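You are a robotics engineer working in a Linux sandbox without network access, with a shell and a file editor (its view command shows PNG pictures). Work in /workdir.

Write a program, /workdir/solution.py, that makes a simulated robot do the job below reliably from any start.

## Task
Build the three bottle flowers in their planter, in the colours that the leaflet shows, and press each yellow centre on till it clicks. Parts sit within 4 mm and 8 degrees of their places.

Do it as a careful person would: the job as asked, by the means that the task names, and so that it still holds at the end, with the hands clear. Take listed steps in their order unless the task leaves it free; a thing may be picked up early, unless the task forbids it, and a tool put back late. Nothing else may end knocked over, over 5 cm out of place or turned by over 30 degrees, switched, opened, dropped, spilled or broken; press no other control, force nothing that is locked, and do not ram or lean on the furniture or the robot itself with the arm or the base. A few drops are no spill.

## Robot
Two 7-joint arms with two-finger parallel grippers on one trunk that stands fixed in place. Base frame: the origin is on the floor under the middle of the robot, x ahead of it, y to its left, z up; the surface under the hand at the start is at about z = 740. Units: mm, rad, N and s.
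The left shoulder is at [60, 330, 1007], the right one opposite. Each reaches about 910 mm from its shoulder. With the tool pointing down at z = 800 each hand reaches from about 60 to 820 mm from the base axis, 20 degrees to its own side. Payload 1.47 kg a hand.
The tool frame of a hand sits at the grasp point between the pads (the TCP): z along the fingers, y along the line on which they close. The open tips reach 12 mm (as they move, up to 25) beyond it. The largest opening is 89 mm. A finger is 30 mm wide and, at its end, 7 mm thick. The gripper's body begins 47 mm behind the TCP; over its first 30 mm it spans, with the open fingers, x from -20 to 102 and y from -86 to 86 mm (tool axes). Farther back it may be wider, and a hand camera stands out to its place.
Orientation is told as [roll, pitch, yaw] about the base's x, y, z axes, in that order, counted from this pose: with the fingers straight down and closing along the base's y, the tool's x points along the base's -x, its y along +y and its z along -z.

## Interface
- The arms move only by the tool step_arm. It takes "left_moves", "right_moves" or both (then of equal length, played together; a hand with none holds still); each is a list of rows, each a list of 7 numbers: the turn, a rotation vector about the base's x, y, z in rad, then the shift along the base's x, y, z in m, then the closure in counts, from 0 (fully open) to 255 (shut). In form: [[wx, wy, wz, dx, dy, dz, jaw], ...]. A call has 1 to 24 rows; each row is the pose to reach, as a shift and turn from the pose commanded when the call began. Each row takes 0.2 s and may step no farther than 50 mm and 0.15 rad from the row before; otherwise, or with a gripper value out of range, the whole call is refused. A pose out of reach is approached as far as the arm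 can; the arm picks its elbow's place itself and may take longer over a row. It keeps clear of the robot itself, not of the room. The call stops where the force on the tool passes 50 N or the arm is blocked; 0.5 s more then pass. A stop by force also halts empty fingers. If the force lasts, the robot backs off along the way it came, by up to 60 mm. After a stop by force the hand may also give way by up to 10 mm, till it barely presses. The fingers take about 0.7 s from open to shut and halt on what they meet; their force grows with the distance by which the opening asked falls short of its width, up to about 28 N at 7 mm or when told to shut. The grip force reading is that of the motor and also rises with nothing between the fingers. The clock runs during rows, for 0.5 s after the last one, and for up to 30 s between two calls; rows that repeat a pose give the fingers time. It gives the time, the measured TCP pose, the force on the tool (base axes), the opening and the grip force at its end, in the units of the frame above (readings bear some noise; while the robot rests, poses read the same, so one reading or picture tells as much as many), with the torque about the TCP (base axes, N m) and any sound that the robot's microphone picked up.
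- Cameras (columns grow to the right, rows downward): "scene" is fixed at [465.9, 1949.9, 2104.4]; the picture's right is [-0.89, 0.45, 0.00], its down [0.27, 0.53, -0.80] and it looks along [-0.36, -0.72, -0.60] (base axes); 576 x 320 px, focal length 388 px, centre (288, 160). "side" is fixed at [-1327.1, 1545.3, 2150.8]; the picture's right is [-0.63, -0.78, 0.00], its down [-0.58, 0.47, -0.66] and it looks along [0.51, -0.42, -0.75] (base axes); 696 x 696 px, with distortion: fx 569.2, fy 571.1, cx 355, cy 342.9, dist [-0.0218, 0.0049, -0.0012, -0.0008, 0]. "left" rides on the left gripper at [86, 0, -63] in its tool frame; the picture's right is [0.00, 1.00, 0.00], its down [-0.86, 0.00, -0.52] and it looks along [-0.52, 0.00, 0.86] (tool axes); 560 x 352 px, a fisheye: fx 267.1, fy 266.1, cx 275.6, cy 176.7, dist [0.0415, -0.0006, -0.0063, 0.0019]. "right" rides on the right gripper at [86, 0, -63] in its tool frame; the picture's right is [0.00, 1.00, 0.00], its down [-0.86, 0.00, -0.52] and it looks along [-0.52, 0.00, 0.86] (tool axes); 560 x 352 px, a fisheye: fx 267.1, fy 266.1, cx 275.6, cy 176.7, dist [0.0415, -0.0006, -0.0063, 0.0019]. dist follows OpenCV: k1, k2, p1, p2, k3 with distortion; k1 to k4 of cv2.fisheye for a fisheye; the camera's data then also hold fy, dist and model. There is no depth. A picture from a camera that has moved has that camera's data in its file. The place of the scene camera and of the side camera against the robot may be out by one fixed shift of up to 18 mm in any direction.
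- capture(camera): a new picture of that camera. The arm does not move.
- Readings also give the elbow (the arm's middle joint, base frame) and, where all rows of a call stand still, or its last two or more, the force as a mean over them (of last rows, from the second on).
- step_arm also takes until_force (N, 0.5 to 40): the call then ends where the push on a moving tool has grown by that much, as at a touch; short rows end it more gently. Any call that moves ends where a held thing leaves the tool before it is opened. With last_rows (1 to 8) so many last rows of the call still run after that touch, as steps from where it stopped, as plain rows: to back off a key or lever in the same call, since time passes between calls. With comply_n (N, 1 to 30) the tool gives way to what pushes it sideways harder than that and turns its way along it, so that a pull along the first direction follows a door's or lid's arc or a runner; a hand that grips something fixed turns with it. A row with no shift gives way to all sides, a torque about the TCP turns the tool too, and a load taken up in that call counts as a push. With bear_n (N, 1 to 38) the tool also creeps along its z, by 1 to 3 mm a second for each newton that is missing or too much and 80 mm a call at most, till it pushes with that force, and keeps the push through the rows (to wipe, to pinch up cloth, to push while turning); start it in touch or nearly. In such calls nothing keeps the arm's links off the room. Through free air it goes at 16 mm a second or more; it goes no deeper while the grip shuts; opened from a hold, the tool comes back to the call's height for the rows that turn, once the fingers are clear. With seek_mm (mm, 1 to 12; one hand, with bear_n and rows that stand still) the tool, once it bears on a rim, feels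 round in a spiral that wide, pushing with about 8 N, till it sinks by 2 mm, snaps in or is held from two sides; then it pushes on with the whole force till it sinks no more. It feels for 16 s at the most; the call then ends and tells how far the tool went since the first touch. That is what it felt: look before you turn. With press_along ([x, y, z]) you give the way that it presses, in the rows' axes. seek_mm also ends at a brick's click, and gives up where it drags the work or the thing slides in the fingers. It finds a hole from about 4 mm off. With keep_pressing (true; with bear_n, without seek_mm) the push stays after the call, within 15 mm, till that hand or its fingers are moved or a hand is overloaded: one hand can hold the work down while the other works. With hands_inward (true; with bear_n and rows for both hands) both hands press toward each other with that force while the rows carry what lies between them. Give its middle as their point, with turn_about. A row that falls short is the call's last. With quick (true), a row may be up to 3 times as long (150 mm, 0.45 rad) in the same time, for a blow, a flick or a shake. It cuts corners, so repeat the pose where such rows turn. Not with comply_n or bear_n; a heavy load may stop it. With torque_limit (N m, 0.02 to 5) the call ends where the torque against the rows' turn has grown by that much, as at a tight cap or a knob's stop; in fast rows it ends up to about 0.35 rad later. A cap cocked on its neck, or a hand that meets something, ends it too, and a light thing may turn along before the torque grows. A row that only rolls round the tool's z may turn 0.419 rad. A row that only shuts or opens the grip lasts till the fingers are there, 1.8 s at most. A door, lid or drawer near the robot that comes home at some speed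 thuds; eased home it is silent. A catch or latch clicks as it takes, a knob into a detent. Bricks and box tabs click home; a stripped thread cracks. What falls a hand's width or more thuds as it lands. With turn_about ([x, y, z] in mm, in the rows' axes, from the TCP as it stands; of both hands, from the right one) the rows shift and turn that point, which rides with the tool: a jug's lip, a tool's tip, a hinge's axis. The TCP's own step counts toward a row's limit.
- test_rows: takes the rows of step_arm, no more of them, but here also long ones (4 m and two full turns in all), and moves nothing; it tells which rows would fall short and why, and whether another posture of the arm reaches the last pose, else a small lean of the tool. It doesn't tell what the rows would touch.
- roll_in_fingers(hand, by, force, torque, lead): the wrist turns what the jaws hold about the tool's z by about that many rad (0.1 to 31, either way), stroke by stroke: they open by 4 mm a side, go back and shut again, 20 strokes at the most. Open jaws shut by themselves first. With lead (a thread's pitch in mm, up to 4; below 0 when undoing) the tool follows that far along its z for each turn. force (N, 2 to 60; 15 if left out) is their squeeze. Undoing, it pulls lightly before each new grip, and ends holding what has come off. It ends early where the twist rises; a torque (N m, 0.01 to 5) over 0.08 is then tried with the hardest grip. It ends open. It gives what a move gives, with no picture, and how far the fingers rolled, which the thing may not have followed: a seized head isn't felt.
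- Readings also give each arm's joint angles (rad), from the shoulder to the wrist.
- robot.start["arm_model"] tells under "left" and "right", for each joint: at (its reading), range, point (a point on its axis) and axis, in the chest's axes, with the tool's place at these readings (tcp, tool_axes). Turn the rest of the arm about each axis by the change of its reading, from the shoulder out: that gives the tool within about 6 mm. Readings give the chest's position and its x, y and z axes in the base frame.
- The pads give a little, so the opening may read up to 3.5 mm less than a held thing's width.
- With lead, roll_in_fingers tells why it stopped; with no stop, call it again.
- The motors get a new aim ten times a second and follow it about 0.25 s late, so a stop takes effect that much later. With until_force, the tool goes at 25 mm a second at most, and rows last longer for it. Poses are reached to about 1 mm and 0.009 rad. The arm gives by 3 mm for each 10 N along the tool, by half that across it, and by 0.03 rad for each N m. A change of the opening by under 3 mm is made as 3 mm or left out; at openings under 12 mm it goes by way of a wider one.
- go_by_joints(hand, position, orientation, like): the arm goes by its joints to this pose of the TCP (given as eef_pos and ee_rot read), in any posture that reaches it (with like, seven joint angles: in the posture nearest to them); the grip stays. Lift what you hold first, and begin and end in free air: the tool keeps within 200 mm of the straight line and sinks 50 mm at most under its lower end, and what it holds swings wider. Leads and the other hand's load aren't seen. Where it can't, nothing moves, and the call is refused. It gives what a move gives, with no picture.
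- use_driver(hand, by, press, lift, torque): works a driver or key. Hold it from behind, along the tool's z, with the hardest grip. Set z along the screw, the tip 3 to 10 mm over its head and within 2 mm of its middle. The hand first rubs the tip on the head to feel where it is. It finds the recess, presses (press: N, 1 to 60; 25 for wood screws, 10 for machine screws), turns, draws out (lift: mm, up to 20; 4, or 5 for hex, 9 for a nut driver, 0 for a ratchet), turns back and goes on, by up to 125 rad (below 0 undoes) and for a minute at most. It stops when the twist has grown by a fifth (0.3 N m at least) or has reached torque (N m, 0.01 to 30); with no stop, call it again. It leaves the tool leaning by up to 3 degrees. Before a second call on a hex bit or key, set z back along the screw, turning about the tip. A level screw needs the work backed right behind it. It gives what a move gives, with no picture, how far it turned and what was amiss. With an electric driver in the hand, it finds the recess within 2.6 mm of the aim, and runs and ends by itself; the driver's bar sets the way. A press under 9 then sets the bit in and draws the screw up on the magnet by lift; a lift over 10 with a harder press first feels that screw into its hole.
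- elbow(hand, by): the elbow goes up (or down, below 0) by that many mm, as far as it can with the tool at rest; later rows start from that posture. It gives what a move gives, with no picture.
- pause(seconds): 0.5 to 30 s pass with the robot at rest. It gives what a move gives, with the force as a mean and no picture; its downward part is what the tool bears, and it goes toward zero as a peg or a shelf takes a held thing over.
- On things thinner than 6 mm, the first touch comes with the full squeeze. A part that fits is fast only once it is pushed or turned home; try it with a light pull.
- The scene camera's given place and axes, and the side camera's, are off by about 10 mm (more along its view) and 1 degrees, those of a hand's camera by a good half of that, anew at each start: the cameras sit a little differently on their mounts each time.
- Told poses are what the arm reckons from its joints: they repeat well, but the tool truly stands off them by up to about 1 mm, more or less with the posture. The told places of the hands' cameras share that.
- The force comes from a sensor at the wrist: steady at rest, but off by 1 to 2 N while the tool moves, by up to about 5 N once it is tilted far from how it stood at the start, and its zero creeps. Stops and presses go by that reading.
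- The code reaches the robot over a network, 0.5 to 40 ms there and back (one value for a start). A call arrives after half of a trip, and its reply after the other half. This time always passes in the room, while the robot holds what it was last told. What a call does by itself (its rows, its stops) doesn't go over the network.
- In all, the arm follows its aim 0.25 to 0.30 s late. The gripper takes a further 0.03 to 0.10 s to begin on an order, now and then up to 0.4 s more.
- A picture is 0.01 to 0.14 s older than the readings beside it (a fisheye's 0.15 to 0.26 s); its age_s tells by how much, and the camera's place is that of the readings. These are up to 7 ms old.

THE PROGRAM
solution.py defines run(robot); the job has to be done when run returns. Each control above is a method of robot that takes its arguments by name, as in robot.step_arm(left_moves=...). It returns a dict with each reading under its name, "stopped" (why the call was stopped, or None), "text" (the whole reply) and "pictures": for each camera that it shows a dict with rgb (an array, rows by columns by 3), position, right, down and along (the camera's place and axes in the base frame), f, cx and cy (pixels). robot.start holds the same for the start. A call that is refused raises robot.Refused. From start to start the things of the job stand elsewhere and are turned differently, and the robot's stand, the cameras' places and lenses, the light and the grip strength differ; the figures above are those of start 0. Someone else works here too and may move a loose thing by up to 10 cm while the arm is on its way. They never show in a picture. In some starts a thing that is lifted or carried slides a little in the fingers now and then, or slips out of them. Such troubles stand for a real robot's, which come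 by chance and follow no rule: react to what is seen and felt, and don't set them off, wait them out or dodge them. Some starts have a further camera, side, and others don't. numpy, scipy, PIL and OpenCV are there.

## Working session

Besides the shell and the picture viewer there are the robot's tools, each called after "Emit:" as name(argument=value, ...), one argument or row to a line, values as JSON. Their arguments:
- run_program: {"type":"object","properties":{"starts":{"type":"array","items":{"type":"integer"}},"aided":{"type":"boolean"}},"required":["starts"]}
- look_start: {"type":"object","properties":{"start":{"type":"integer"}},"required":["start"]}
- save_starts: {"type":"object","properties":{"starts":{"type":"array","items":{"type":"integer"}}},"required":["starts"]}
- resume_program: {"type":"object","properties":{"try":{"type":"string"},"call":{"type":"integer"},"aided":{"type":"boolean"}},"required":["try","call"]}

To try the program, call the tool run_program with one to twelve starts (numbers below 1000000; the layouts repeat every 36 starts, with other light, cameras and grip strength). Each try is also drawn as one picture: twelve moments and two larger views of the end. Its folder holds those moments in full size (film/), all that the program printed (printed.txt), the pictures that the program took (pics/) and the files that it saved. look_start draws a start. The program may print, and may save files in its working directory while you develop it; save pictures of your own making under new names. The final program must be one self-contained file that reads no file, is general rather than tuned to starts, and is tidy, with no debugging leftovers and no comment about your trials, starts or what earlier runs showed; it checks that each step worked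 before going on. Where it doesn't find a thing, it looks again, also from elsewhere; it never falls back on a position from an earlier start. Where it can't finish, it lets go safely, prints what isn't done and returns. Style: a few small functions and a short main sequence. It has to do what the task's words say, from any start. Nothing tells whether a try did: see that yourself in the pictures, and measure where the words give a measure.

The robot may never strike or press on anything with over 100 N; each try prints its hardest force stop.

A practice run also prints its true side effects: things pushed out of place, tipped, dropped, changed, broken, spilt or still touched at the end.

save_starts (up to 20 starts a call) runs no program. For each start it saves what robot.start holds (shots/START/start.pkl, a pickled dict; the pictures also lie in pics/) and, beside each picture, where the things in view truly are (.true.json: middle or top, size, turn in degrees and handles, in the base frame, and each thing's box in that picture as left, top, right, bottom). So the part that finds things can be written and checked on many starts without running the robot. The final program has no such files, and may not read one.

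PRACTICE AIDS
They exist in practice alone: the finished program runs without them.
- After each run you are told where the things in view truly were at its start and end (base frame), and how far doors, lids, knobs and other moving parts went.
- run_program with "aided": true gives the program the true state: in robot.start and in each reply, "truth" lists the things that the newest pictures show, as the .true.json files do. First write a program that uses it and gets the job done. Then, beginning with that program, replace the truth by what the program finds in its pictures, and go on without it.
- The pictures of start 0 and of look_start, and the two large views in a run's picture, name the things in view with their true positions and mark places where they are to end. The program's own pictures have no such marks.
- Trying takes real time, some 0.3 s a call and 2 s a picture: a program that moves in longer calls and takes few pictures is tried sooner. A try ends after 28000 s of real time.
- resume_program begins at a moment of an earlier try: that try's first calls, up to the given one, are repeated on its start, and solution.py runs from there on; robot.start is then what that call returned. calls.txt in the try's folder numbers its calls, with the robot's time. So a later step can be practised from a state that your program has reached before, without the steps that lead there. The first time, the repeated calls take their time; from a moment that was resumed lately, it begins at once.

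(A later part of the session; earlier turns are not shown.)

```bash
cd /workdir; ls; ls runs; ls runs/007_start0; cat runs/007_start0/printed.txt
```

```text
__pycache__
ba.py
ba2.py
base.py
cal0.pkl
cam.py
col.py
dev.py
exp
fing.py
m2.py
m3.py
m4.py
m5.py
m6.py
m7.py
meas.py
mk.sh
pics
runs
shots
solution.py
src
start0
truth.py
up.py
v
004_start0
005_start0
006_start0
007_start0
calls.txt
film
film.png
pics
printed.txt
shots.pkl
solution.py
left [-3.09 -0.24 -4.39] [4.55 0.39 1.35] [0.83 0.9  0.93]
right [-2.01 -2.03 11.81] [  3.88  -0.09 -11.46] [0.99 1.06 1.04]
   part [ 598.46 -403.88  748.86] axis [-0.13 -0.16] yaw 0.0 share 0.74
down t=58.1 [ 598.   -404.61  887.28] F [ 0.3  0.2 -0.1] w 34.8 0.0 stop: None []
[-0.67  0.43 -0.64]
shut t=59.7 [ 597.75 -404.44  887.21] F [ 0.5  0.1 -0.2] w 7.9 28.0 stop: None []
lift t=63.2 [ 597.25 -404.44  936.41] F [ 0.5  0.  -0.4] w 7.9 27.9 stop: None []
   expected [ 597.95 -403.65  798.16] axis [-0.21 -0.24] yaw -0.0 share 0.00
   held [ 596.59 -403.93  797.95] axis [ 0.52 -0.24] yaw -0.0 share 0.82
   expected [607.12  -6.71 828.37] axis [-0.1   0.08] yaw -0.5 share 0.00
   held [606.67  -6.48 828.38] axis [ 0.3  -0.19] yaw -0.4 share 0.79
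   planter [607.21  -3.84 740.57] axis [0. 0.] yaw -97.3 share 0.96
try [0. 3. 0.] t=78.5 [607.18  -1.4  956.92] F [ 0.6 -0.2  0.1] w 7.9 27.8 stop: stopped in row 12 (right hand): the force on the tool changed by as much as was asked; the commanded pose now lies on the row's line, as far along as the tool got ["stopped in row 12 (right hand): the force on the tool changed by as much as was asked; the commanded pose now lies on the row's line, as far along as the tool got"]
      foot-target [-0.05  2.31 -2.  ]
      slid [-0.55  0.14  0.06] [ 0.51 -0.3 ] 0.7777777777777778
try [0. 2. 0.] t=84.7 [607.    -2.89 955.61] F [ 0.4  0.  -0.4] w 7.9 27.5 stop: stopped in row 15 (right hand): the force on the tool changed by as much as was asked; the commanded pose now lies on the row's line, as far along as the tool got ["stopped in row 15 (right hand): the force on the tool changed by as much as was asked; the commanded pose now lies on the row's line, as far along as the tool got"]
      foot-target [-0.78  0.96 -3.25]
      slid [ 0.28 -0.01  0.02] [ 0.44 -0.31] 0.7777777777777778
try [ 0.  -1.5  0. ] t=91.2 [607.18  -4.92 956.22] F [0.4 1.  0.3] w 7.9 27.9 stop: stopped in row 15 (right hand): the force on the tool changed by as much as was asked; the commanded pose now lies on the row's line, as far along as the tool got ["stopped in row 15 (right hand): the force on the tool changed by as much as was asked; the commanded pose now lies on the row's line, as far along as the tool got"]
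      foot-target [-0.32 -0.55 -2.62]
      slid [-0.07  0.23 -0.04] [ 0.33 -0.56] 0.765625
try [0. 1. 0.] t=98.8 [606.88  -3.18 950.82] F [ 0.6  0.4 -0.5] w 7.9 27.8 stop: None []
      foot-target [-0.68  1.16 -8.06]
      slid [-0.59 -0.07 -0.1 ] [ 0.38 -0.63] 0.7301587301587301
try [1.5 0.  0. ] t=105.2 [608.8   -4.59 957.11] F [0.2 0.7 0. ] w 7.9 27.9 stop: stopped in row 14 (right hand): the force on the tool changed by as much as was asked; the commanded pose now lies on the row's line, as far along as the tool got ["stopped in row 14 (right hand): the force on the tool changed by as much as was asked; the commanded pose now lies on the row's line, as far along as the tool got"]
      foot-target [ 0.37 -0.32 -1.87]
      slid [ 0.67 -0.21 -0.07] [ 0.35 -0.24] 0.765625
try [-1.5  0.   0. ] t=112.8 [607.    -4.01 951.61] F [ 0.5  0.3 -0.3] w 7.9 27.5 stop: None []
      foot-target [-0.49  0.04 -7.44]
      slid [-0.9   0.13  0.01] [ 0.63 -0.44] 0.7777777777777778
try [0. 0. 0.] t=119.6 [607.39  -3.9  955.32] F [ 0.2  0.5 -0.4] w 7.9 28.0 stop: stopped in row 16 (right hand): the force on the tool changed by as much as was asked; the commanded pose now lies on the row's line, as far along as the tool got ["stopped in row 16 (right hand): the force on the tool changed by as much as was asked; the commanded pose now lies on the row's line, as far along as the tool got"]
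      foot-target [-1.    0.28 -3.72]
more t=122.6 [607.59  -4.1  941.22] F [ 0.5  0.5 -0.3] w 7.9 28.4 stop: None []
seat t=125.2 [607.59  -4.1  928.32] F [0.5 0.3 0.1] w 7.9 28.4 stop: stopped in row 11 (right hand): the force on the tool changed by as much as was asked; the commanded pose now lies on the row's line, as far along as the tool got ["stopped in row 11 (right hand): the force on the tool changed by as much as was asked; the commanded pose now lies on the row's line, as far along as the tool got"]
      foot [606.41  -3.76 789.85]
open t=126.6 [607.59  -4.1  928.32] F [ 0.3  0.1 -0.3] w 35.6 0.1 stop: None []
   part [ 592.06 -321.64  749.26] axis [-0.29 -0.01] yaw -85.3 share 0.94
down t=142.3 [ 591.13 -321.8   837.35] F [0.5 0.3 0. ] w 35.6 0.0 stop: None []
[-0.25  0.15 -0.31]
shut t=143.9 [ 591.07 -321.74  838.1 ] F [0.4 0.3 0.3] w 13.6 27.5 stop: None []
lift t=146.8 [ 591.17 -321.84  878.2 ] F [ 0.5  0.2 -0.3] w 13.6 27.9 stop: None []
   expected [ 592.43 -321.84  788.94] axis [-0.31  0.  ] yaw -85.4 share 0.00
   held [ 592.4  -321.94  789.41] axis [-0.78  0.03] yaw -85.2 share 0.83
   expected [607.28  -3.63 953.29] axis [-0.74  0.2 ] yaw -85.0 share 0.00
   held [607.24  -3.65 953.6 ] axis [-1.36  0.17] yaw -84.7 share 0.84
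   stem [607.26  -3.89 789.79] axis [0. 0.] yaw 0.0 share 1.00
try [0. 3. 0.] t=161.8 [ 605.99   -0.71 1032.92] F [0.2 0.4 0.4] w 13.6 28.1 stop: stopped in row 10 (right hand): the force on the tool changed by as much as was asked; the commanded pose now lies on the row's line, as far along as the tool got ["stopped in row 10 (right hand): the force on the tool changed by as much as was asked; the commanded pose now lies on the row's line, as far along as the tool got"]
      foot-target [0.3  2.86 0.61]
      slid [-0.05  0.08  0.05] [-1.17  0.04] 0.8076923076923077
try [0. 2. 0.] t=169.1 [ 606.07   -1.68 1024.33] F [ 0.4  0.2 -0.3] w 13.6 27.8 stop: None []
      foot-target [ 0.33  1.96 -7.94]
      slid [-0.03  0.07  0.03] [-1.12 -0.04] 0.8461538461538461
try [ 0.  -1.5  0. ] t=177.0 [ 605.6    -5.48 1024.01] F [ 0.3  0.2 -0.2] w 13.6 28.3 stop: None []
      foot-target [-0.17 -1.78 -8.22]
      slid [-0.01  0.03  0.04] [-1.04 -0.09] 0.8365384615384616
try [0. 1. 0.] t=185.0 [ 605.69   -3.29 1024.12] F [ 0.6  0.3 -0.3] w 13.6 28.0 stop: None []
      foot-target [-0.09  0.45 -8.08]
      slid [0.08 0.05 0.07] [-1.17 -0.14] 0.8269230769230769
try [1.5 0.  0. ] t=192.9 [ 607.69   -4.39 1023.92] F [ 0.5  0.3 -0.2] w 13.6 27.6 stop: None []
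      foot-target [ 1.99 -0.6  -8.21]
      slid [-0.11  0.   -0.06] [-0.96 -0.13] 0.8173076923076923
try [-1.5  0.   0. ] t=198.6 [ 604.4    -3.4  1032.61] F [0.3 0.4 0.6] w 13.6 27.6 stop: stopped in row 10 (right hand): the force on the tool changed by as much as was asked; the commanded pose now lies on the row's line, as far along as the tool got ["stopped in row 10 (right hand): the force on the tool changed by as much as was asked; the commanded pose now lies on the row's line, as far along as the tool got"]
      foot-target [-1.41  0.39  0.43]
      slid [ 0.17 -0.02  0.02] [-1.26 -0.07] 0.8557692307692307
try [0. 0. 0.] t=205.9 [ 606.07   -4.29 1023.93] F [ 0.4  0.1 -0.3] w 13.6 28.6 stop: None []
      foot-target [ 0.43 -0.52 -8.23]
more t=211.3 [605.67  -4.09 991.03] F [ 0.4  0.3 -0.3] w 13.6 27.9 stop: None []
more t=216.6 [605.97  -3.89 958.13] F [ 0.7  0.4 -0.1] w 13.6 27.9 stop: None []
more t=221.0 [605.77  -3.79 932.73] F [ 0.5  0.3 -0.3] w 13.6 27.8 stop: None []
seat t=225.5 [606.47  -3.89 908.53] F [-0.2 -0.2  3.2] w 13.6 27.6 stop: None []
      foot [608.1   -3.93 820.15]
open t=226.9 [605.67  -4.09 906.53] F [ 0.5  0.4 -0.3] w 35.6 0.0 stop: None []
   part [480.52 133.02 741.3 ] axis [-0.23 -0.03] yaw 127.2 share 0.93
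down t=249.0 [479.92 132.89 776.66] F [ 0.4 -0.3  1.9] w 26.8 0.2 stop: None []
[-0.25  0.12 -0.24]
shut t=250.6 [479.84 132.68 776.88] F [-0.6  0.4  2.4] w 17.6 28.1 stop: None []
lift t=253.2 [479.94 132.88 806.88] F [-0.1  0.3 -0.4] w 17.6 27.3 stop: None []
   expected [480.47 133.32 771.1 ] axis [-0.32 -0.09] yaw 127.1 share 0.00
   held [480.1  132.87 770.44] axis [-0.17 -0.05] yaw 127.2 share 0.96
   expected [607.62  -3.97 954.22] axis [-0.2  -0.19] yaw 127.1 share 0.00
   held [606.9   -4.34 953.33] axis [ 0.7  -0.32] yaw 127.1 share 0.95
   stem [607.6   -5.02 790.22] axis [0. 0.] yaw 0.0 share 0.78
try [0. 3. 0.] t=269.0 [607.46  -1.82 973.2 ] F [ 0.2  0.  -0.1] w 17.6 28.2 stop: None []
      foot-target [-0.25  3.25 -7.48]
      slid [-0.11 -0.02 -0.16] [ 0.83 -0.36] 0.961038961038961
try [0. 2. 0.] t=276.9 [607.75  -3.02 972.81] F [0.5 0.3 0.1] w 17.6 27.4 stop: None []
      foot-target [-0.07  2.03 -8.03]
      slid [-0.01  0.01 -0.02] [ 0.82 -0.35] 0.9545454545454546
try [ 0.  -1.5  0. ] t=284.9 [607.46  -6.46 972.3 ] F [ 0.2  0.  -0.1] w 17.6 28.3 stop: None []
      foot-target [-0.37 -1.41 -8.56]
      slid [ 0.03 -0.01 -0.01] [ 0.8  -0.29] 0.948051948051948
try [0. 1. 0.] t=292.8 [608.62  -4.03 972.33] F [ 0.1  0.  -0.2] w 17.6 27.8 stop: None []
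      foot-target [ 0.82  1.02 -8.55]
      slid [-0.04  0.    0.01] [ 0.86 -0.36] 0.9675324675324676
try [1.5 0.  0. ] t=300.8 [608.96  -4.49 972.2 ] F [ 0.2 -0.1 -0.1] w 17.6 28.3 stop: None []
      foot-target [ 1.12  0.55 -8.66]
      slid [0.03 0.01 0.  ] [ 0.73 -0.33] 0.9673202614379085
try [-1.5  0.   0. ] t=308.7 [606.46  -5.34 973.1 ] F [ 0.2  0.1 -0.4] w 17.6 27.8 stop: None []
      foot-target [-1.35 -0.29 -7.76]
      slid [-0.01  0.01 -0.04] [ 0.87 -0.36] 0.9477124183006536
try [0. 0. 0.] t=316.7 [608.05  -5.   972.71] F [ 0.2 -0.1 -0.1] w 17.6 27.9 stop: None []
      foot-target [ 0.23  0.06 -8.2 ]
seat t=322.1 [608.35  -5.6  933.01] F [-0.5  0.1  3.2] w 17.6 27.6 stop: None []
      foot [608.2   -5.59 896.32]
open t=323.4 [608.05  -5.5  932.51] F [-0.1  0.2  3. ] w 26.4 0.1 stop: None []
   part [684.98 267.71 751.01] axis [-0.05 -0.04] yaw -45.9 share 0.98
down t=339.5 [684.41 267.7  787.84] F [ 0.4 -0.1  2.4] w 26.8 0.1 stop: None []
[-0.25  0.   -1.7 ]
shut t=340.9 [683.71 267.25 785.97] F [0.1 0.2 0.2] w 18.0 27.7 stop: None []
lift t=343.5 [684.21 267.35 816.17] F [-0.1  0.2 -0.3] w 18.0 27.6 stop: None []
   expected [685.64 268.32 781.35] axis [-0.14 -0.15] yaw -45.9 share 0.00
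   held [684.87 267.86 781.17] axis [-0.69 -0.53] yaw -46.1 share 0.59
   expected [607.55  -4.93 954.32] axis [ 0.22 -0.43] yaw -45.9 share 0.00
   held [606.86  -5.18 954.5 ] axis [-0.21 -1.7 ] yaw -46.2 share 0.71
   stem [608.15  -5.01 790.75] axis [0. 0.] yaw 0.0 share 0.78
try [0. 0. 0.] t=360.7 [608.24  -4.93 971.48] F [ 0.1  0.1 -0.3] w 18.0 28.0 stop: None []
      foot-target [ 0.44  0.53 -8.06]
seat t=364.6 [608.14  -6.13 952.08] F [0.1 0.  0.2] w 18.0 28.1 stop: stopped in row 17 (left hand): the force on the tool changed by as much as was asked; the commanded pose now lies on the row's line, as far along as the tool got ["stopped in row 17 (left hand): the force on the tool changed by as much as was asked; the commanded pose now lies on the row's line, as far along as the tool got"]
      foot [608.55  -5.69 917.3 ]
open t=366.0 [608.24  -6.43 953.58] F [0.2 0.1 2.4] w 26.8 0.0 stop: None []
   part [ 471.17 -425.    749.73] axis [0.04 0.05] yaw 0.0 share 0.94
down t=385.7 [ 475.71 -426.32  802.14] F [ 0.1 -0.5  0. ] w 40.5 0.0 stop: stopped in row 3 (right hand): the force on the tool changed by as much as was asked; the commanded pose now lies on the row's line, as far along as the tool got ["stopped in row 3 (right hand): the force on the tool changed by as much as was asked; the commanded pose now lies on the row's line, as far along as the tool got"]
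[ -5.2    1.32 -22.73]
shut t=387.3 [ 476.2  -426.02  801.94] F [ 0.4 -0.2 -0.2] w 0.0 19.1 stop: None []
lift t=389.9 [ 476.   -426.72  831.94] F [ 0.9 -0.1 -0.2] w 0.0 19.8 stop: None []
   expected [ 470.99 -425.7   780.16] axis [ 0.01 -0.05] yaw -0.0 share 0.00
   held [ 470.99 -425.7   780.16] axis [ 0.01 -0.05] yaw -0.0 share 0.00
   expected [608.5   -6.24 954.26] axis [2.18 0.42] yaw -0.1 share 0.00
   held [608.5   -6.24 954.26] axis [2.18 0.42] yaw -0.1 share 0.00
   stem [608.11  -4.17 790.6 ] axis [0. 0.] yaw 0.0 share 0.81
try [0. 3. 0.] t=406.7 [614.58  -1.43 992.26] F [ 0.7 -0.2 -0.1] w 0.0 19.6 stop: None []
      foot-target [-0.54  3.31 -4.33]
      slid [0. 0. 0.] [2.18 0.42] 0.0
try [0. 2. 0.] t=413.0 [614.98  -2.44 992.25] F [ 0.7 -0.3  0. ] w 0.0 18.5 stop: None []
      foot-target [-0.13  2.31 -4.34]
      slid [0. 0. 0.] [2.18 0.41] 0.0
try [ 0.  -1.5  0. ] t=419.3 [615.29  -6.22 992.95] F [ 0.7 -0.2  0. ] w 0.0 19.6 stop: None []
      foot-target [ 0.17 -1.46 -3.64]
      slid [0. 0. 0.] [2.19 0.42] 0.0
try [0. 1. 0.] t=425.6 [614.87  -3.92 992.26] F [0.9 0.  0.1] w 0.0 18.9 stop: None []
      foot-target [-0.25  0.84 -4.33]
      slid [0. 0. 0.] [2.2 0.4] 0.0
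try [1.5 0.  0. ] t=431.9 [617.16  -4.91 993.07] F [ 0.7 -0.1  0. ] w 0.0 19.3 stop: None []
      foot-target [ 2.04 -0.16 -3.52]
      slid [0. 0. 0.] [2.18 0.42] 0.0
try [-1.5  0.   0. ] t=438.2 [613.29  -5.44 993.05] F [ 0.6 -0.2  0. ] w 0.0 19.7 stop: None []
      foot-target [-1.83 -0.7  -3.54]
      slid [0. 0. 0.] [2.17 0.41] 0.0
try [0. 0. 0.] t=444.6 [615.3   -4.7  992.64] F [ 0.8 -0.5  0.1] w 0.0 19.4 stop: None []
      foot-target [ 0.18  0.05 -3.95]
press t=445.7 [615.2   -4.9  991.74] F [ 0.9 -0.4  0.2] w 0.0 19.9 stop: None []
      foot [608.19  -4.32 939.75]
press t=446.9 [615.4   -4.9  989.94] F [ 0.6 -0.3  0.2] w 0.0 19.9 stop: None []
      foot [608.39  -4.32 937.95]
press t=448.0 [615.5   -5.2  988.94] F [ 0.7 -0.2  0. ] w 0.0 19.3 stop: None []
      foot [608.49  -4.62 936.95]
press t=449.2 [615.3   -5.   987.84] F [ 0.8 -0.3  0.1] w 0.0 19.0 stop: None []
      foot [608.29  -4.42 935.85]
press t=450.3 [615.3   -5.   986.74] F [ 0.9 -0.2  0.2] w 0.0 19.4 stop: None []
      foot [608.29  -4.42 934.75]
press t=451.5 [615.2   -5.2  985.84] F [ 0.8 -0.2  0.1] w 0.0 20.0 stop: None []
      foot [608.19  -4.61 933.85]
press t=452.6 [615.1   -5.2  983.74] F [ 0.8 -0.1  0. ] w 0.0 19.6 stop: None []
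      foot [608.09  -4.63 931.75]
press t=453.8 [615.1   -5.   982.94] F [ 1.  -0.1  0.1] w 0.0 19.9 stop: None []
      foot [608.09  -4.43 930.95]
press t=455.0 [615.2   -5.2  981.84] F [ 0.7 -0.2  0.3] w 0.0 19.6 stop: None []
      foot [608.19  -4.63 929.85]
press t=456.1 [615.4   -5.1  980.64] F [ 0.7 -0.1  0.2] w 0.0 19.5 stop: None []
      foot [608.39  -4.53 928.65]
press t=457.3 [615.1   -5.1  979.64] F [0.7 0.  0.1] w 0.0 19.8 stop: None []
      foot [608.09  -4.53 927.65]
press t=458.4 [615.1   -5.3  978.74] F [ 0.7 -0.2  0.2] w 0.0 19.6 stop: None []
      foot [608.09  -4.73 926.75]
real 585.8966310024261
```

```bash
cd /workdir; cat mk.sh; for f in src/*.py; do echo "#### $f"; cat $f; done
```

```text
#!/bin/bash
# mk.sh [extra files]: builds solution.py
cd /workdir; python3 - "$@" <<'P'
import glob,sys
t=[open(f).read().strip('\n') for f in sorted(glob.glob('src/[0-8]*.py'))+sys.argv[1:]]
open('solution.py','w').write('\n\n\n'.join(t)+'\n')
P
python3 -m py_compile solution.py && wc -l solution.py
#### src/10_geom.py
import cv2
import numpy as np
from scipy.optimize import least_squares
from scipy.spatial.transform import Rotation

# ---------------------------------------------------------------- frames (mm, rad)

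TABLE = 740.0
UP = np.array([0.0, 0.0, 1.0])
TOOL_DOWN = np.diag([-1.0, 1.0, -1.0])


def turn(vector):
    return Rotation.from_rotvec(np.array(vector, float)).as_matrix()


def turn_vector(matrix):
    return Rotation.from_matrix(matrix).as_rotvec()


def frame(position=(0, 0, 0), rotation=np.eye(3)):
    pose = np.eye(4)
    pose[:3, :3], pose[:3, 3] = rotation, position
    return pose


def upright(position, yaw=0.0):
    return frame(position, turn(UP * yaw))


def moved(pose, shift):
    return frame(shift) @ pose


def apply(pose, points):
    return np.asarray(points, float) @ pose[:3, :3].T + pose[:3, 3]


def inverse(pose):
    return np.linalg.inv(pose)


def unit(vector):
    return vector / (np.linalg.norm(vector, axis=-1, keepdims=True) + 1e-12)


def yaw_of(pose):
    return np.arctan2(pose[1, 0] - pose[0, 1], pose[0, 0] + pose[1, 1])


def tilt_of(pose):
    return np.arccos(np.clip(pose[2, 2], -1, 1))


def wrap(angle, period=2 * np.pi):
    return (angle + period / 2) % period - period / 2


def ramp(value, low, high):
    return np.clip((value - low) / (high - low), 0, 1)

#### src/20_shapes.py
# ---------------------------------------------------------------- the kit, as convex pieces by colour
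# Each part's frame has its origin in the middle of its foot and z along its axis.

def disc(radius, height, x=0.0, corners=24):
    angles = np.arange(corners) * 2 * np.pi / corners
    return np.stack([x + radius * np.cos(angles), radius * np.sin(angles), np.full(corners, float(height))], 1)


def rod(radius, low, high, x=0.0, corners=24):
    return np.vstack([disc(radius, low, x, corners), disc(radius, high, x, corners)])


def box(xs, ys, zs):
    return np.array([[x, y, z] for x in xs for y in ys for z in zs], float)


def ring_pieces(petals, height, middle, length, width, rise):
    angles = np.linspace(-1.95, 1.95, 13)
    x = np.append(middle + length * np.cos(angles), [8, 8])
    y = np.append(width * np.sin(angles), [3.9, -3.9])
    petal = np.stack([x, y, np.polyval(rise[1:], x - 8) + rise[0] * y * y], 1)
    return [rod(9, 0, height)] + [petal @ turn(UP * k * 2 * np.pi / petals).T for k in range(petals)]


def leaf(root, tip, low, high):
    return np.array([[root + (tip - root) * t, side * width, low + (high - low) * t - 14 * t * (1 - t)]
                     for t, width in zip(np.linspace(0, 1, 6), (2.7, 7.3, 9.1, 8.2, 5.0, 0.2)) for side in (-1, 1)])


def finger_slab(half_width, tip, ys):
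    angles = np.linspace(0, np.pi / 2, 4)
    edge = [(side * (half_width - 3 + 3 * np.cos(a)), tip - 3 + 3 * np.sin(a)) for side in (-1, 1) for a in angles]
    return np.array([[x, y, z] for x, z in edge + [(-half_width, -8), (half_width, -8)] for y in ys])


POTS = [(94.0, 46.0), (0.0, 80.0), (-94.0, 60.0)]  # place along the planter and height, from the white dot's end
PLANTER = {"soil": [disc(25.3, height, x, 32) for x, height in POTS],
           "clay": [box((-124.5, 124.5), (-34.7, 34.7), (0, 15))]
           + [piece for x, height in POTS for piece in (rod(31, height - 10, height, x, 32), rod(27, 15, height - 10, x))]}
STEM = {"green": [rod(3.78, 0, 138.3, corners=16)], "yellow": [rod(3.78, 138.3, 154, corners=16)]}
SLEEVE = {"green": [rod(6.5, 0, 76, corners=16), leaf(6, 39.5, 8.8, 38.7), leaf(-6, -37.6, 22, 47.6)]}
CENTRE = {"yellow": [np.vstack([rod(13.25, 0, 12.5), disc(12.1, 14)])]}
LARGE_RING = ring_pieces(6, 19, 28.7, 12.3, 13.9, (0.0117, 0.0007, 0.38, -0.3))
SMALL_RING = ring_pieces(5, 18, 21.4, 8.5, 11.0, (0.0192, 0.0159, 0.18, 1.4))
OPEN_FINGERS = {"dark": [finger_slab(half_width, tip, side * np.array(ys)) for side in (-1, 1)
                         for half_width, tip, ys in ((14.7, 10.6, (44.45, 46.45)), (15, 12, (46.45, 51.8)))]}

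#### src/30_vision.py
# ---------------------------------------------------------------- pictures

# Hue, half width of the hue band and least saturation, with the table top taken as grey.
HUES = {"blue": (217, 22, 0.25), "purple": (272, 22, 0.2), "pink": (338, 13, 0.2),
        "red": (2, 7, 0.42), "orange": (23, 7, 0.55), "yellow": (50, 11, 0.45),
        "green": (112, 45, 0.22), "clay": (14, 6.5, 0.4), "wood": (34, 8, 0.25)}


class View:
    """One fisheye picture with the pose of its camera."""

    def __init__(self, picture, pose, balance=np.ones(3), hidden=None):
        self.picture, self.pose, self.hidden = picture, pose, hidden
        self.rgb = picture["rgb"].astype(np.float32) * np.float32(balance)
        self.focal = np.array([picture["f"], picture["fy"]])
        self.middle = np.array([picture["cx"], picture["cy"]])
        self.maps = {}

    def stretch(self, angle):
        return np.polyval([*self.picture["dist"][::-1], 1.0], angle * angle)

    def local(self, points):
        return (np.asarray(points, float) - self.pose[:3, 3]) @ self.pose[:3, :3]

    def project(self, points):
        local = self.local(points)
        radius = np.hypot(local[..., 0], local[..., 1])[..., None] + 1e-9
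        angle = np.minimum(np.arctan2(radius, local[..., 2:]), 1.5)
        return self.middle + self.focal * local[..., :2] / radius * angle * self.stretch(angle)

    def rays(self, pixels):
        flat = (np.asarray(pixels, float) - self.middle) / self.focal
        angle = radius = np.linalg.norm(flat, axis=-1, keepdims=True) + 1e-9
        for _ in range(5):
            angle = radius / self.stretch(angle)
        return np.concatenate([flat / radius * np.sin(angle), np.cos(angle)], -1) @ self.pose[:3, :3].T

    def at_height(self, pixels, height):
        rays = self.rays(pixels)
        return self.pose[:3, 3] + rays * (height - self.pose[2, 3]) / np.minimum(rays[..., 2:], -1e-3)

    def sees(self, pixels):
        """Which of these pixels lie within the picture and beside the fingers."""
        rows, columns = self.rgb.shape[:2]
        x, y = np.round(pixels).astype(int).T
        inside = (x > 3) & (x < columns - 4) & (y > 3) & (y < rows - 4)
        inside &= np.linalg.norm((pixels - self.middle) / self.focal, axis=-1) < 1.08
        if self.hidden is not None:
            inside &= ~self.hidden[y.clip(0, rows - 1), x.clip(0, columns - 1)]
        return inside

    def likeness(self, colour):
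        """For each pixel, from 0 to 1, how much it has this colour."""
        if colour not in self.maps:
            if "hsv" not in self.maps:
                self.maps["hsv"] = cv2.cvtColor(cv2.GaussianBlur(self.rgb, (0, 0), 0.8), cv2.COLOR_RGB2HSV)
            self.maps[colour] = np.float32(colour_score(colour, *cv2.split(self.maps["hsv"])))
        return self.maps[colour]


def colour_score(colour, hue, saturation, value):
    if colour == "dark":
        return ramp(value, 95, 45)
    if colour == "soil":
        return ramp(abs(wrap(hue - 26, 360)), 13, 7) * ramp(saturation, 0.54, 0.42) \
            * ramp(saturation, 0.1, 0.2) * ramp(value, 175, 140)
    if colour == "white":
        warm = ramp(saturation * np.cos(np.radians(hue - 38)), 0.02, 0.06) * ramp(abs(wrap(hue - 40, 360)), 45, 25)
        return ramp(saturation, 0.3, 0.2) * np.maximum(warm * ramp(value, 70, 110), ramp(value, 185, 225))
    middle, width, least = HUES[colour]
    return ramp(abs(wrap(hue - middle, 360)), 1.25 * width, 0.75 * width) \
        * ramp(saturation, least - 0.08, least + 0.08) * ramp(value, 15, 30)


def outline(view, piece, spacing=2.5):
    """Points along the silhouette of a convex piece, with their pixels and outward normals."""
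    local = view.local(piece)
    if local[:, 2].min() < 15:
        return np.zeros((0, 3)), np.zeros((0, 2)), np.zeros((0, 2))
    hull = cv2.convexHull(np.float32(local[:, :2] / local[:, 2:]), returnPoints=False)[:, 0]
    corners = piece[np.append(hull, hull[0])]
    run = np.append(0, np.cumsum(np.linalg.norm(np.diff(view.project(corners), axis=0), axis=1) + 1e-6))
    marks = np.linspace(0, run[-1] - 0.2, max(8, int(run[-1] / spacing)), endpoint=False)
    points, ahead = (np.stack([np.interp(marks + gap, run, c) for c in corners.T], 1) for gap in (0, 0.2))
    pixels = view.project(points)
    return points, pixels, unit(view.project(ahead) - pixels)[:, ::-1] * (1, -1)


def silhouette(view, pieces):
    mask = np.zeros(view.rgb.shape[:2], np.uint8)
    for piece in pieces:
        pixels = outline(view, piece)[1]
        if len(pixels):
            cv2.fillPoly(mask, [np.int32(np.round(pixels * 8))], 1, shift=3)
    return mask


def sample(image, pixels):
    pixels = np.float32(pixels)
    return cv2.remap(image, pixels[..., 0], pixels[..., 1], cv2.INTER_LINEAR, borderMode=cv2.BORDER_REPLICATE)


def match_edges(view, pieces, colour, reach):
    """Pairs the visible silhouette of the pieces with edges of that colour up to `reach` pixels off."""
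    points, pixels, normals = (np.concatenate(a) for a in zip(*(outline(view, p) for p in pieces)))
    keep = view.sees(pixels - 2 * normals) & view.sees(pixels + 2 * normals)
    if keep.any() and len(pieces) > 1:
        cover = np.float32(silhouette(view, pieces))
        keep &= sample(cover, pixels[:, None] + normals[:, None] * [[2.0], [3.5]]).max(1) < 0.4
    points, pixels, normals = points[keep], pixels[keep], normals[keep]
    if not len(points):
        return points, pixels, normals, np.zeros(0, bool)
    offsets = np.arange(-reach - 1.5, reach + 1.6, 0.5)
    profile = sample(view.likeness(colour), pixels[:, None] + normals[:, None] * offsets[:, None])
    drop = profile[:, :-6] - profile[:, 6:]
    best = np.argmax(drop * (1 - 0.4 * (offsets[3:-3] / reach) ** 2), axis=1)
    found = drop[np.arange(len(best)), best] > 0.3
    edges = pixels + normals * offsets[best + 3, None]
    for _ in range(2):
        across = sample(view.rgb, edges[:, None] + normals[:, None] * np.linspace(-2, 2, 9)[:, None])
        step = across[:, :1] - across[:, -1:]
        share = np.clip(((across - across[:, -1:]) * step).sum(2) / ((step * step).sum(2) + 1), 0, 1)
        edges = edges + normals * np.clip((share.sum(1, keepdims=True) - 0.5) / 2 - 2, -0.8, 0.8)
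    return points, edges, normals, found & view.sees(edges)


def fit(views, shape, pose, freedom, reaches=(8, 5, 3, 2)):
    """Moves a shape ({colour: convex pieces}) onto its edges in the views.

    `freedom` is the expected error of `pose`: three shifts and three turns along the base's axes.
    Returns the pose and the share of the visible silhouette that lies on an edge.
    """
    pivot = apply(pose, np.concatenate(sum(shape.values(), [])).mean(0))
    freedom, change, share = np.array(freedom, float), np.zeros(6), 0.0

    def placed(change):
        shift, spin = np.split(change * freedom, 2)
        return frame(pivot + shift, turn(spin)) @ frame(-pivot) @ pose

    def gaps(change):
        now = placed(change)
        return np.concatenate([((view.project(apply(now, points)) - edges) * normals).sum(1)
                               for view, points, edges, normals in pairs])

    for reach in reaches:
        now, pairs, visible = placed(change), [], 0
        for view in views:
            for colour, pieces in shape.items():
                points, edges, normals, found = match_edges(view, [apply(now, p) for p in pieces], colour, reach)
                pairs.append((view, apply(inverse(now), points[found]), edges[found], normals[found]))
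                visible += len(found)
        if sum(len(pair[1]) for pair in pairs) < 8:
            return now, 0.0
        for _ in range(3):
            gap = gaps(change)
            slope = np.stack([(gaps(change + step) - gap) * 1e3 for step in np.eye(6) * 1e-3], 1)
            weight = 0.5 / (1 + (gap / (0.25 * reach)) ** 2)
            change -= np.linalg.solve(slope.T * weight @ slope + np.eye(6), slope.T @ (weight * gap) + change)
        share = np.sum(abs(gaps(change)) < 1.0) / visible
    return placed(change), share

#### src/40_hand.py
# ---------------------------------------------------------------- a hand with its camera

FULL_OPENING = 88.9
CAMERA = frame((86, 0, -63), turn([0, -0.5438, 0]) @ turn(UP * np.pi / 2))


def tool_pose(position, heading=0.0, lean=0.6):
    """The fingers lean from straight down toward the heading, with the camera on that side."""
    return frame(position, turn(UP * heading) @ turn([0, -lean, 0]) @ turn(UP * np.pi) @ TOOL_DOWN)


def heading_of(pose):
    return yaw_of(pose[:3, :3] @ tool_pose((0, 0, 0), 0, 0)[:3, :3].T)


def finger_advance(opening):
    """How much farther the tips reach than when they are fully open."""
    return np.interp(opening, (0, 15, 33, 60, 75, FULL_OPENING), (13, 13, 12, 8, 4.5, 0))


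def finger_pieces(opening):
    """A generous cover of both fingers and their links, in the tool's frame."""
    y, z = opening / 2, finger_advance(opening)
    return [piece * (1, side, 1) for side in (-1, 1) for piece in (
        box((-15.5, 15.5), (y - 0.3, y + 7.8), (z - 30, z + 12.5)),
        box((-12, 12), (y, y + 14), (z - 32, z - 1)),
        np.vstack([box((-18, 18), (y, y + 17), (z - 25, z - 45)), box((-12, 12), (y + 50,), (z - 55,))]))]


class Hand:
    def __init__(self, robot, side):
        self.robot, self.side = robot, side
        self.sign = 1 if side == "left" else -1
        self.shoulder = np.array([60.0, 330.0 * self.sign, 1007.0])
        self.camera, self.balance, self.bias, self.jaw = CAMERA, np.ones(3), np.zeros(3), 0
        self.read(robot.start)

    def read(self, reply):
        self.reply = reply
        self.pose = frame(reply[self.side + "_eef_pos"] + self.bias,
                          Rotation.from_euler("xyz", reply[self.side + "_ee_rot"]).as_matrix() @ TOOL_DOWN)
        self.opening = reply[self.side + "_width"]
        self.force = np.array(reply[self.side + "_contact_force"], float)
        return reply

    def rows(self, poses, origin):
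        return [[*turn_vector(pose[:3, :3] @ origin[:3, :3].T), *(pose - origin)[:3, 3] / 1000, self.jaw]
                for pose in poses]

    def play(self, rows, **options):
        return self.read(self.robot.step_arm(**{self.side + "_moves": np.array(rows, float).tolist()}, **options))

    def path(self, start, goal, pace):
        """Poses along a straight line that starts and ends gently and never winds the wrist round its back."""
        first, last = (wrap(heading_of(pose) + 0.3 * self.sign) - 0.3 * self.sign for pose in (start, goal))
        lean = turn(-UP * first) @ start[:3, :3]
        bend = turn_vector(turn(-UP * last) @ goal[:3, :3] @ lean.T)
        shift = (goal - start)[:3, 3]
        steps = max(np.linalg.norm(shift) / pace, np.hypot(last - first + bend[2], np.hypot(*bend[:2])) / 0.13)
        speeds = np.ones(int(steps) + 2)
        speeds[[0, -1]] = 0.5
        return [frame(start[:3, 3] + t * shift, turn(UP * (first + t * (last - first))) @ turn(t * bend) @ lean)
                for t in np.cumsum(speeds) / speeds.sum()]

    def go(self, *goals, pace=40.0):
        """Moves through free air by way of the goals. Tells whether the last one was reached."""
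        origin, poses = self.pose, []
        for start, goal in zip((self.pose, *goals), goals):
            poses += self.path(start, goal, pace)
        poses += [poses[-1]] * 2
        for first in range(0, len(poses), 22):
            batch = poses[first:first + 22]
            if self.play(self.rows(batch, origin))["stopped"] or not self.near(batch[-1], 6):
                self.rest()
                return False
            origin = batch[-1]
        return True

    def near(self, pose, distance):
        return np.linalg.norm((pose - self.pose)[:3, 3]) < distance \
            and np.linalg.norm(turn_vector(pose[:3, :3] @ self.pose[:3, :3].T)) < distance / 100

    def slide(self, shift, step=6.0, **options):
        """A straight move from the pose last commanded, as is needed in touch with something."""
        count = int(np.clip(np.ceil(np.linalg.norm(shift) / step), 1, 22))
        rows = [[0, 0, 0, *np.multiply(shift, k / count / 1000), self.jaw] for k in range(1, count + 1)]
        return self.play(rows + rows[-1:] * 2, **options)

    def rest(self):
        return self.read(self.robot.pause(seconds=0.5))

    def open(self, opening):
        self.jaw = float(np.interp(opening, (0, 32.8, 60.7, FULL_OPENING), (255, 160, 80, 0)))
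        return self.slide((0, 0, 0))

    def view(self, picture, opening):
        view = View(picture, self.camera)
        hidden = cv2.dilate(silhouette(view, finger_pieces(opening)), np.ones((3, 3), np.uint8)) > 0
        return View(picture, told_tool(picture) @ self.camera, self.balance, hidden)

    def capture(self):
        """A picture; its pose is steadier than the tool's reading, which is brought in line with it."""
        picture = self.robot.capture(camera=self.side)["pictures"][self.side]
        self.pose = told_tool(picture)
        self.bias = self.pose[:3, 3] - self.reply[self.side + "_eef_pos"]
        return picture

    def look(self):
        return self.view(self.capture(), self.opening)

    def calibrate(self, place):
        """Finds how the camera sits on its mount, and its colour cast, by turning it on the spot."""
        self.open(FULL_OPENING)
        pictures = []
        for heading, lean in ((0, 0.5), (0.7, 0.5), (0, 0.1), (-0.7, 0.5)):
            pose = tool_pose((0, 0, 0), heading, lean)
            self.go(moved(pose, place - apply(pose, self.camera[:3, 3])))
            pictures.append(self.capture())
            if len(pictures) == 1:
                self.camera = seat_by_fingers(pictures[0], self.camera)
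        self.camera = self.camera @ frame(rotation=turn(turn_by_features(pictures, self.camera)))
        still = np.median([picture["rgb"] for picture in pictures], axis=0)
        self.camera = seat_by_fingers(dict(pictures[0], rgb=still), self.camera)
        self.balance = table_balance([self.view(picture, self.opening) for picture in pictures])
        return [self.view(picture, self.opening) for picture in pictures]


def told_tool(picture):
    axes = np.array([picture["right"], picture["down"], picture["along"]]).T
    return frame(picture["position"], turn(turn_vector(axes))) @ inverse(CAMERA)


def seat_by_fingers(picture, camera):
    """Shifts the camera so that the open fingers lie where its picture shows them."""
    view = View(picture, camera)
    starts = [frame(camera[:3, 2] * depth) for depth in (0, -8, 8, -16, 16)]
    fits = [fit([view], OPEN_FINGERS, start, (10, 10, 10, 0, 0, 0), (14, 8, 4, 2, 2)) for start in starts]
    return inverse(max(fits, key=lambda result: result[1])[0]) @ camera


def turn_by_features(pictures, camera):
    """The small turn of the camera with which pictures from one spot agree on where their features lie."""
    sift, spots, pairs = cv2.SIFT_create(contrastThreshold=0.015, enable_precise_upscale=True), [], []
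    for picture in pictures:
        view = View(picture, camera)
        clear = 1 - cv2.dilate(silhouette(view, finger_pieces(FULL_OPENING)), np.ones((15, 15), np.uint8))
        points, marks = sift.detectAndCompute(cv2.cvtColor(picture["rgb"], cv2.COLOR_RGB2GRAY), clear)
        if len(points) > 10:
            rays = View(picture, np.eye(4)).rays([point.pt for point in points])
            spots.append((told_tool(picture) @ camera, rays, marks))
    for index, (pose, rays, marks) in enumerate(spots):
        for other, other_rays, other_marks in spots[:index]:
            good = [a for a, b in cv2.BFMatcher().knnMatch(marks, other_marks, k=2) if a.distance < 0.75 * b.distance]
            pairs.append((pose, rays[[m.queryIdx for m in good]], other, other_rays[[m.trainIdx for m in good]]))

    def misses(spin):
        gaps = [spin * 0.1]
        for pose, rays, other, other_rays in pairs:
            rays = rays @ (pose[:3, :3] @ turn(spin)).T
            parallax = (pose - other)[:3, 3] * np.maximum(-rays[:, 2:], 0) / (pose[2, 3] - TABLE)
            gaps.append((unit(rays + parallax) - other_rays @ (other[:3, :3] @ turn(spin)).T).ravel())
        return np.concatenate(gaps)

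    spin = np.zeros(3)
    for scale in (0.01, 0.003, 0.0015):
        spin = least_squares(misses, spin, loss="cauchy", f_scale=scale).x
    return spin


def table_balance(views):
    """Gains for red, green and blue that make the table top a middle grey."""
    pixels = np.mgrid[10:550:5, 10:340:5].reshape(2, -1).T
    colours = []
    for view in views:
        x, y, _ = view.at_height(pixels, TABLE).T
        near = view.sees(pixels) & (abs(x - view.pose[0, 3]) < 200) & (abs(y - view.pose[1, 3]) < 300)
        colours.append(view.picture["rgb"][pixels[near, 1], pixels[near, 0]] + 1.0)
    colours = np.concatenate(colours)
    tint = np.log(colours / colours.mean(1, keepdims=True))
    middle = np.array([0.0, 0.0, 0.04])
    for spread in (0.15, 0.08, 0.05, 0.04):
        chosen = np.linalg.norm(tint - middle, axis=1) < spread
        middle = np.median(tint[chosen], axis=0)
    return 125 / np.median(colours[chosen].mean(1)) / np.exp(middle)
```

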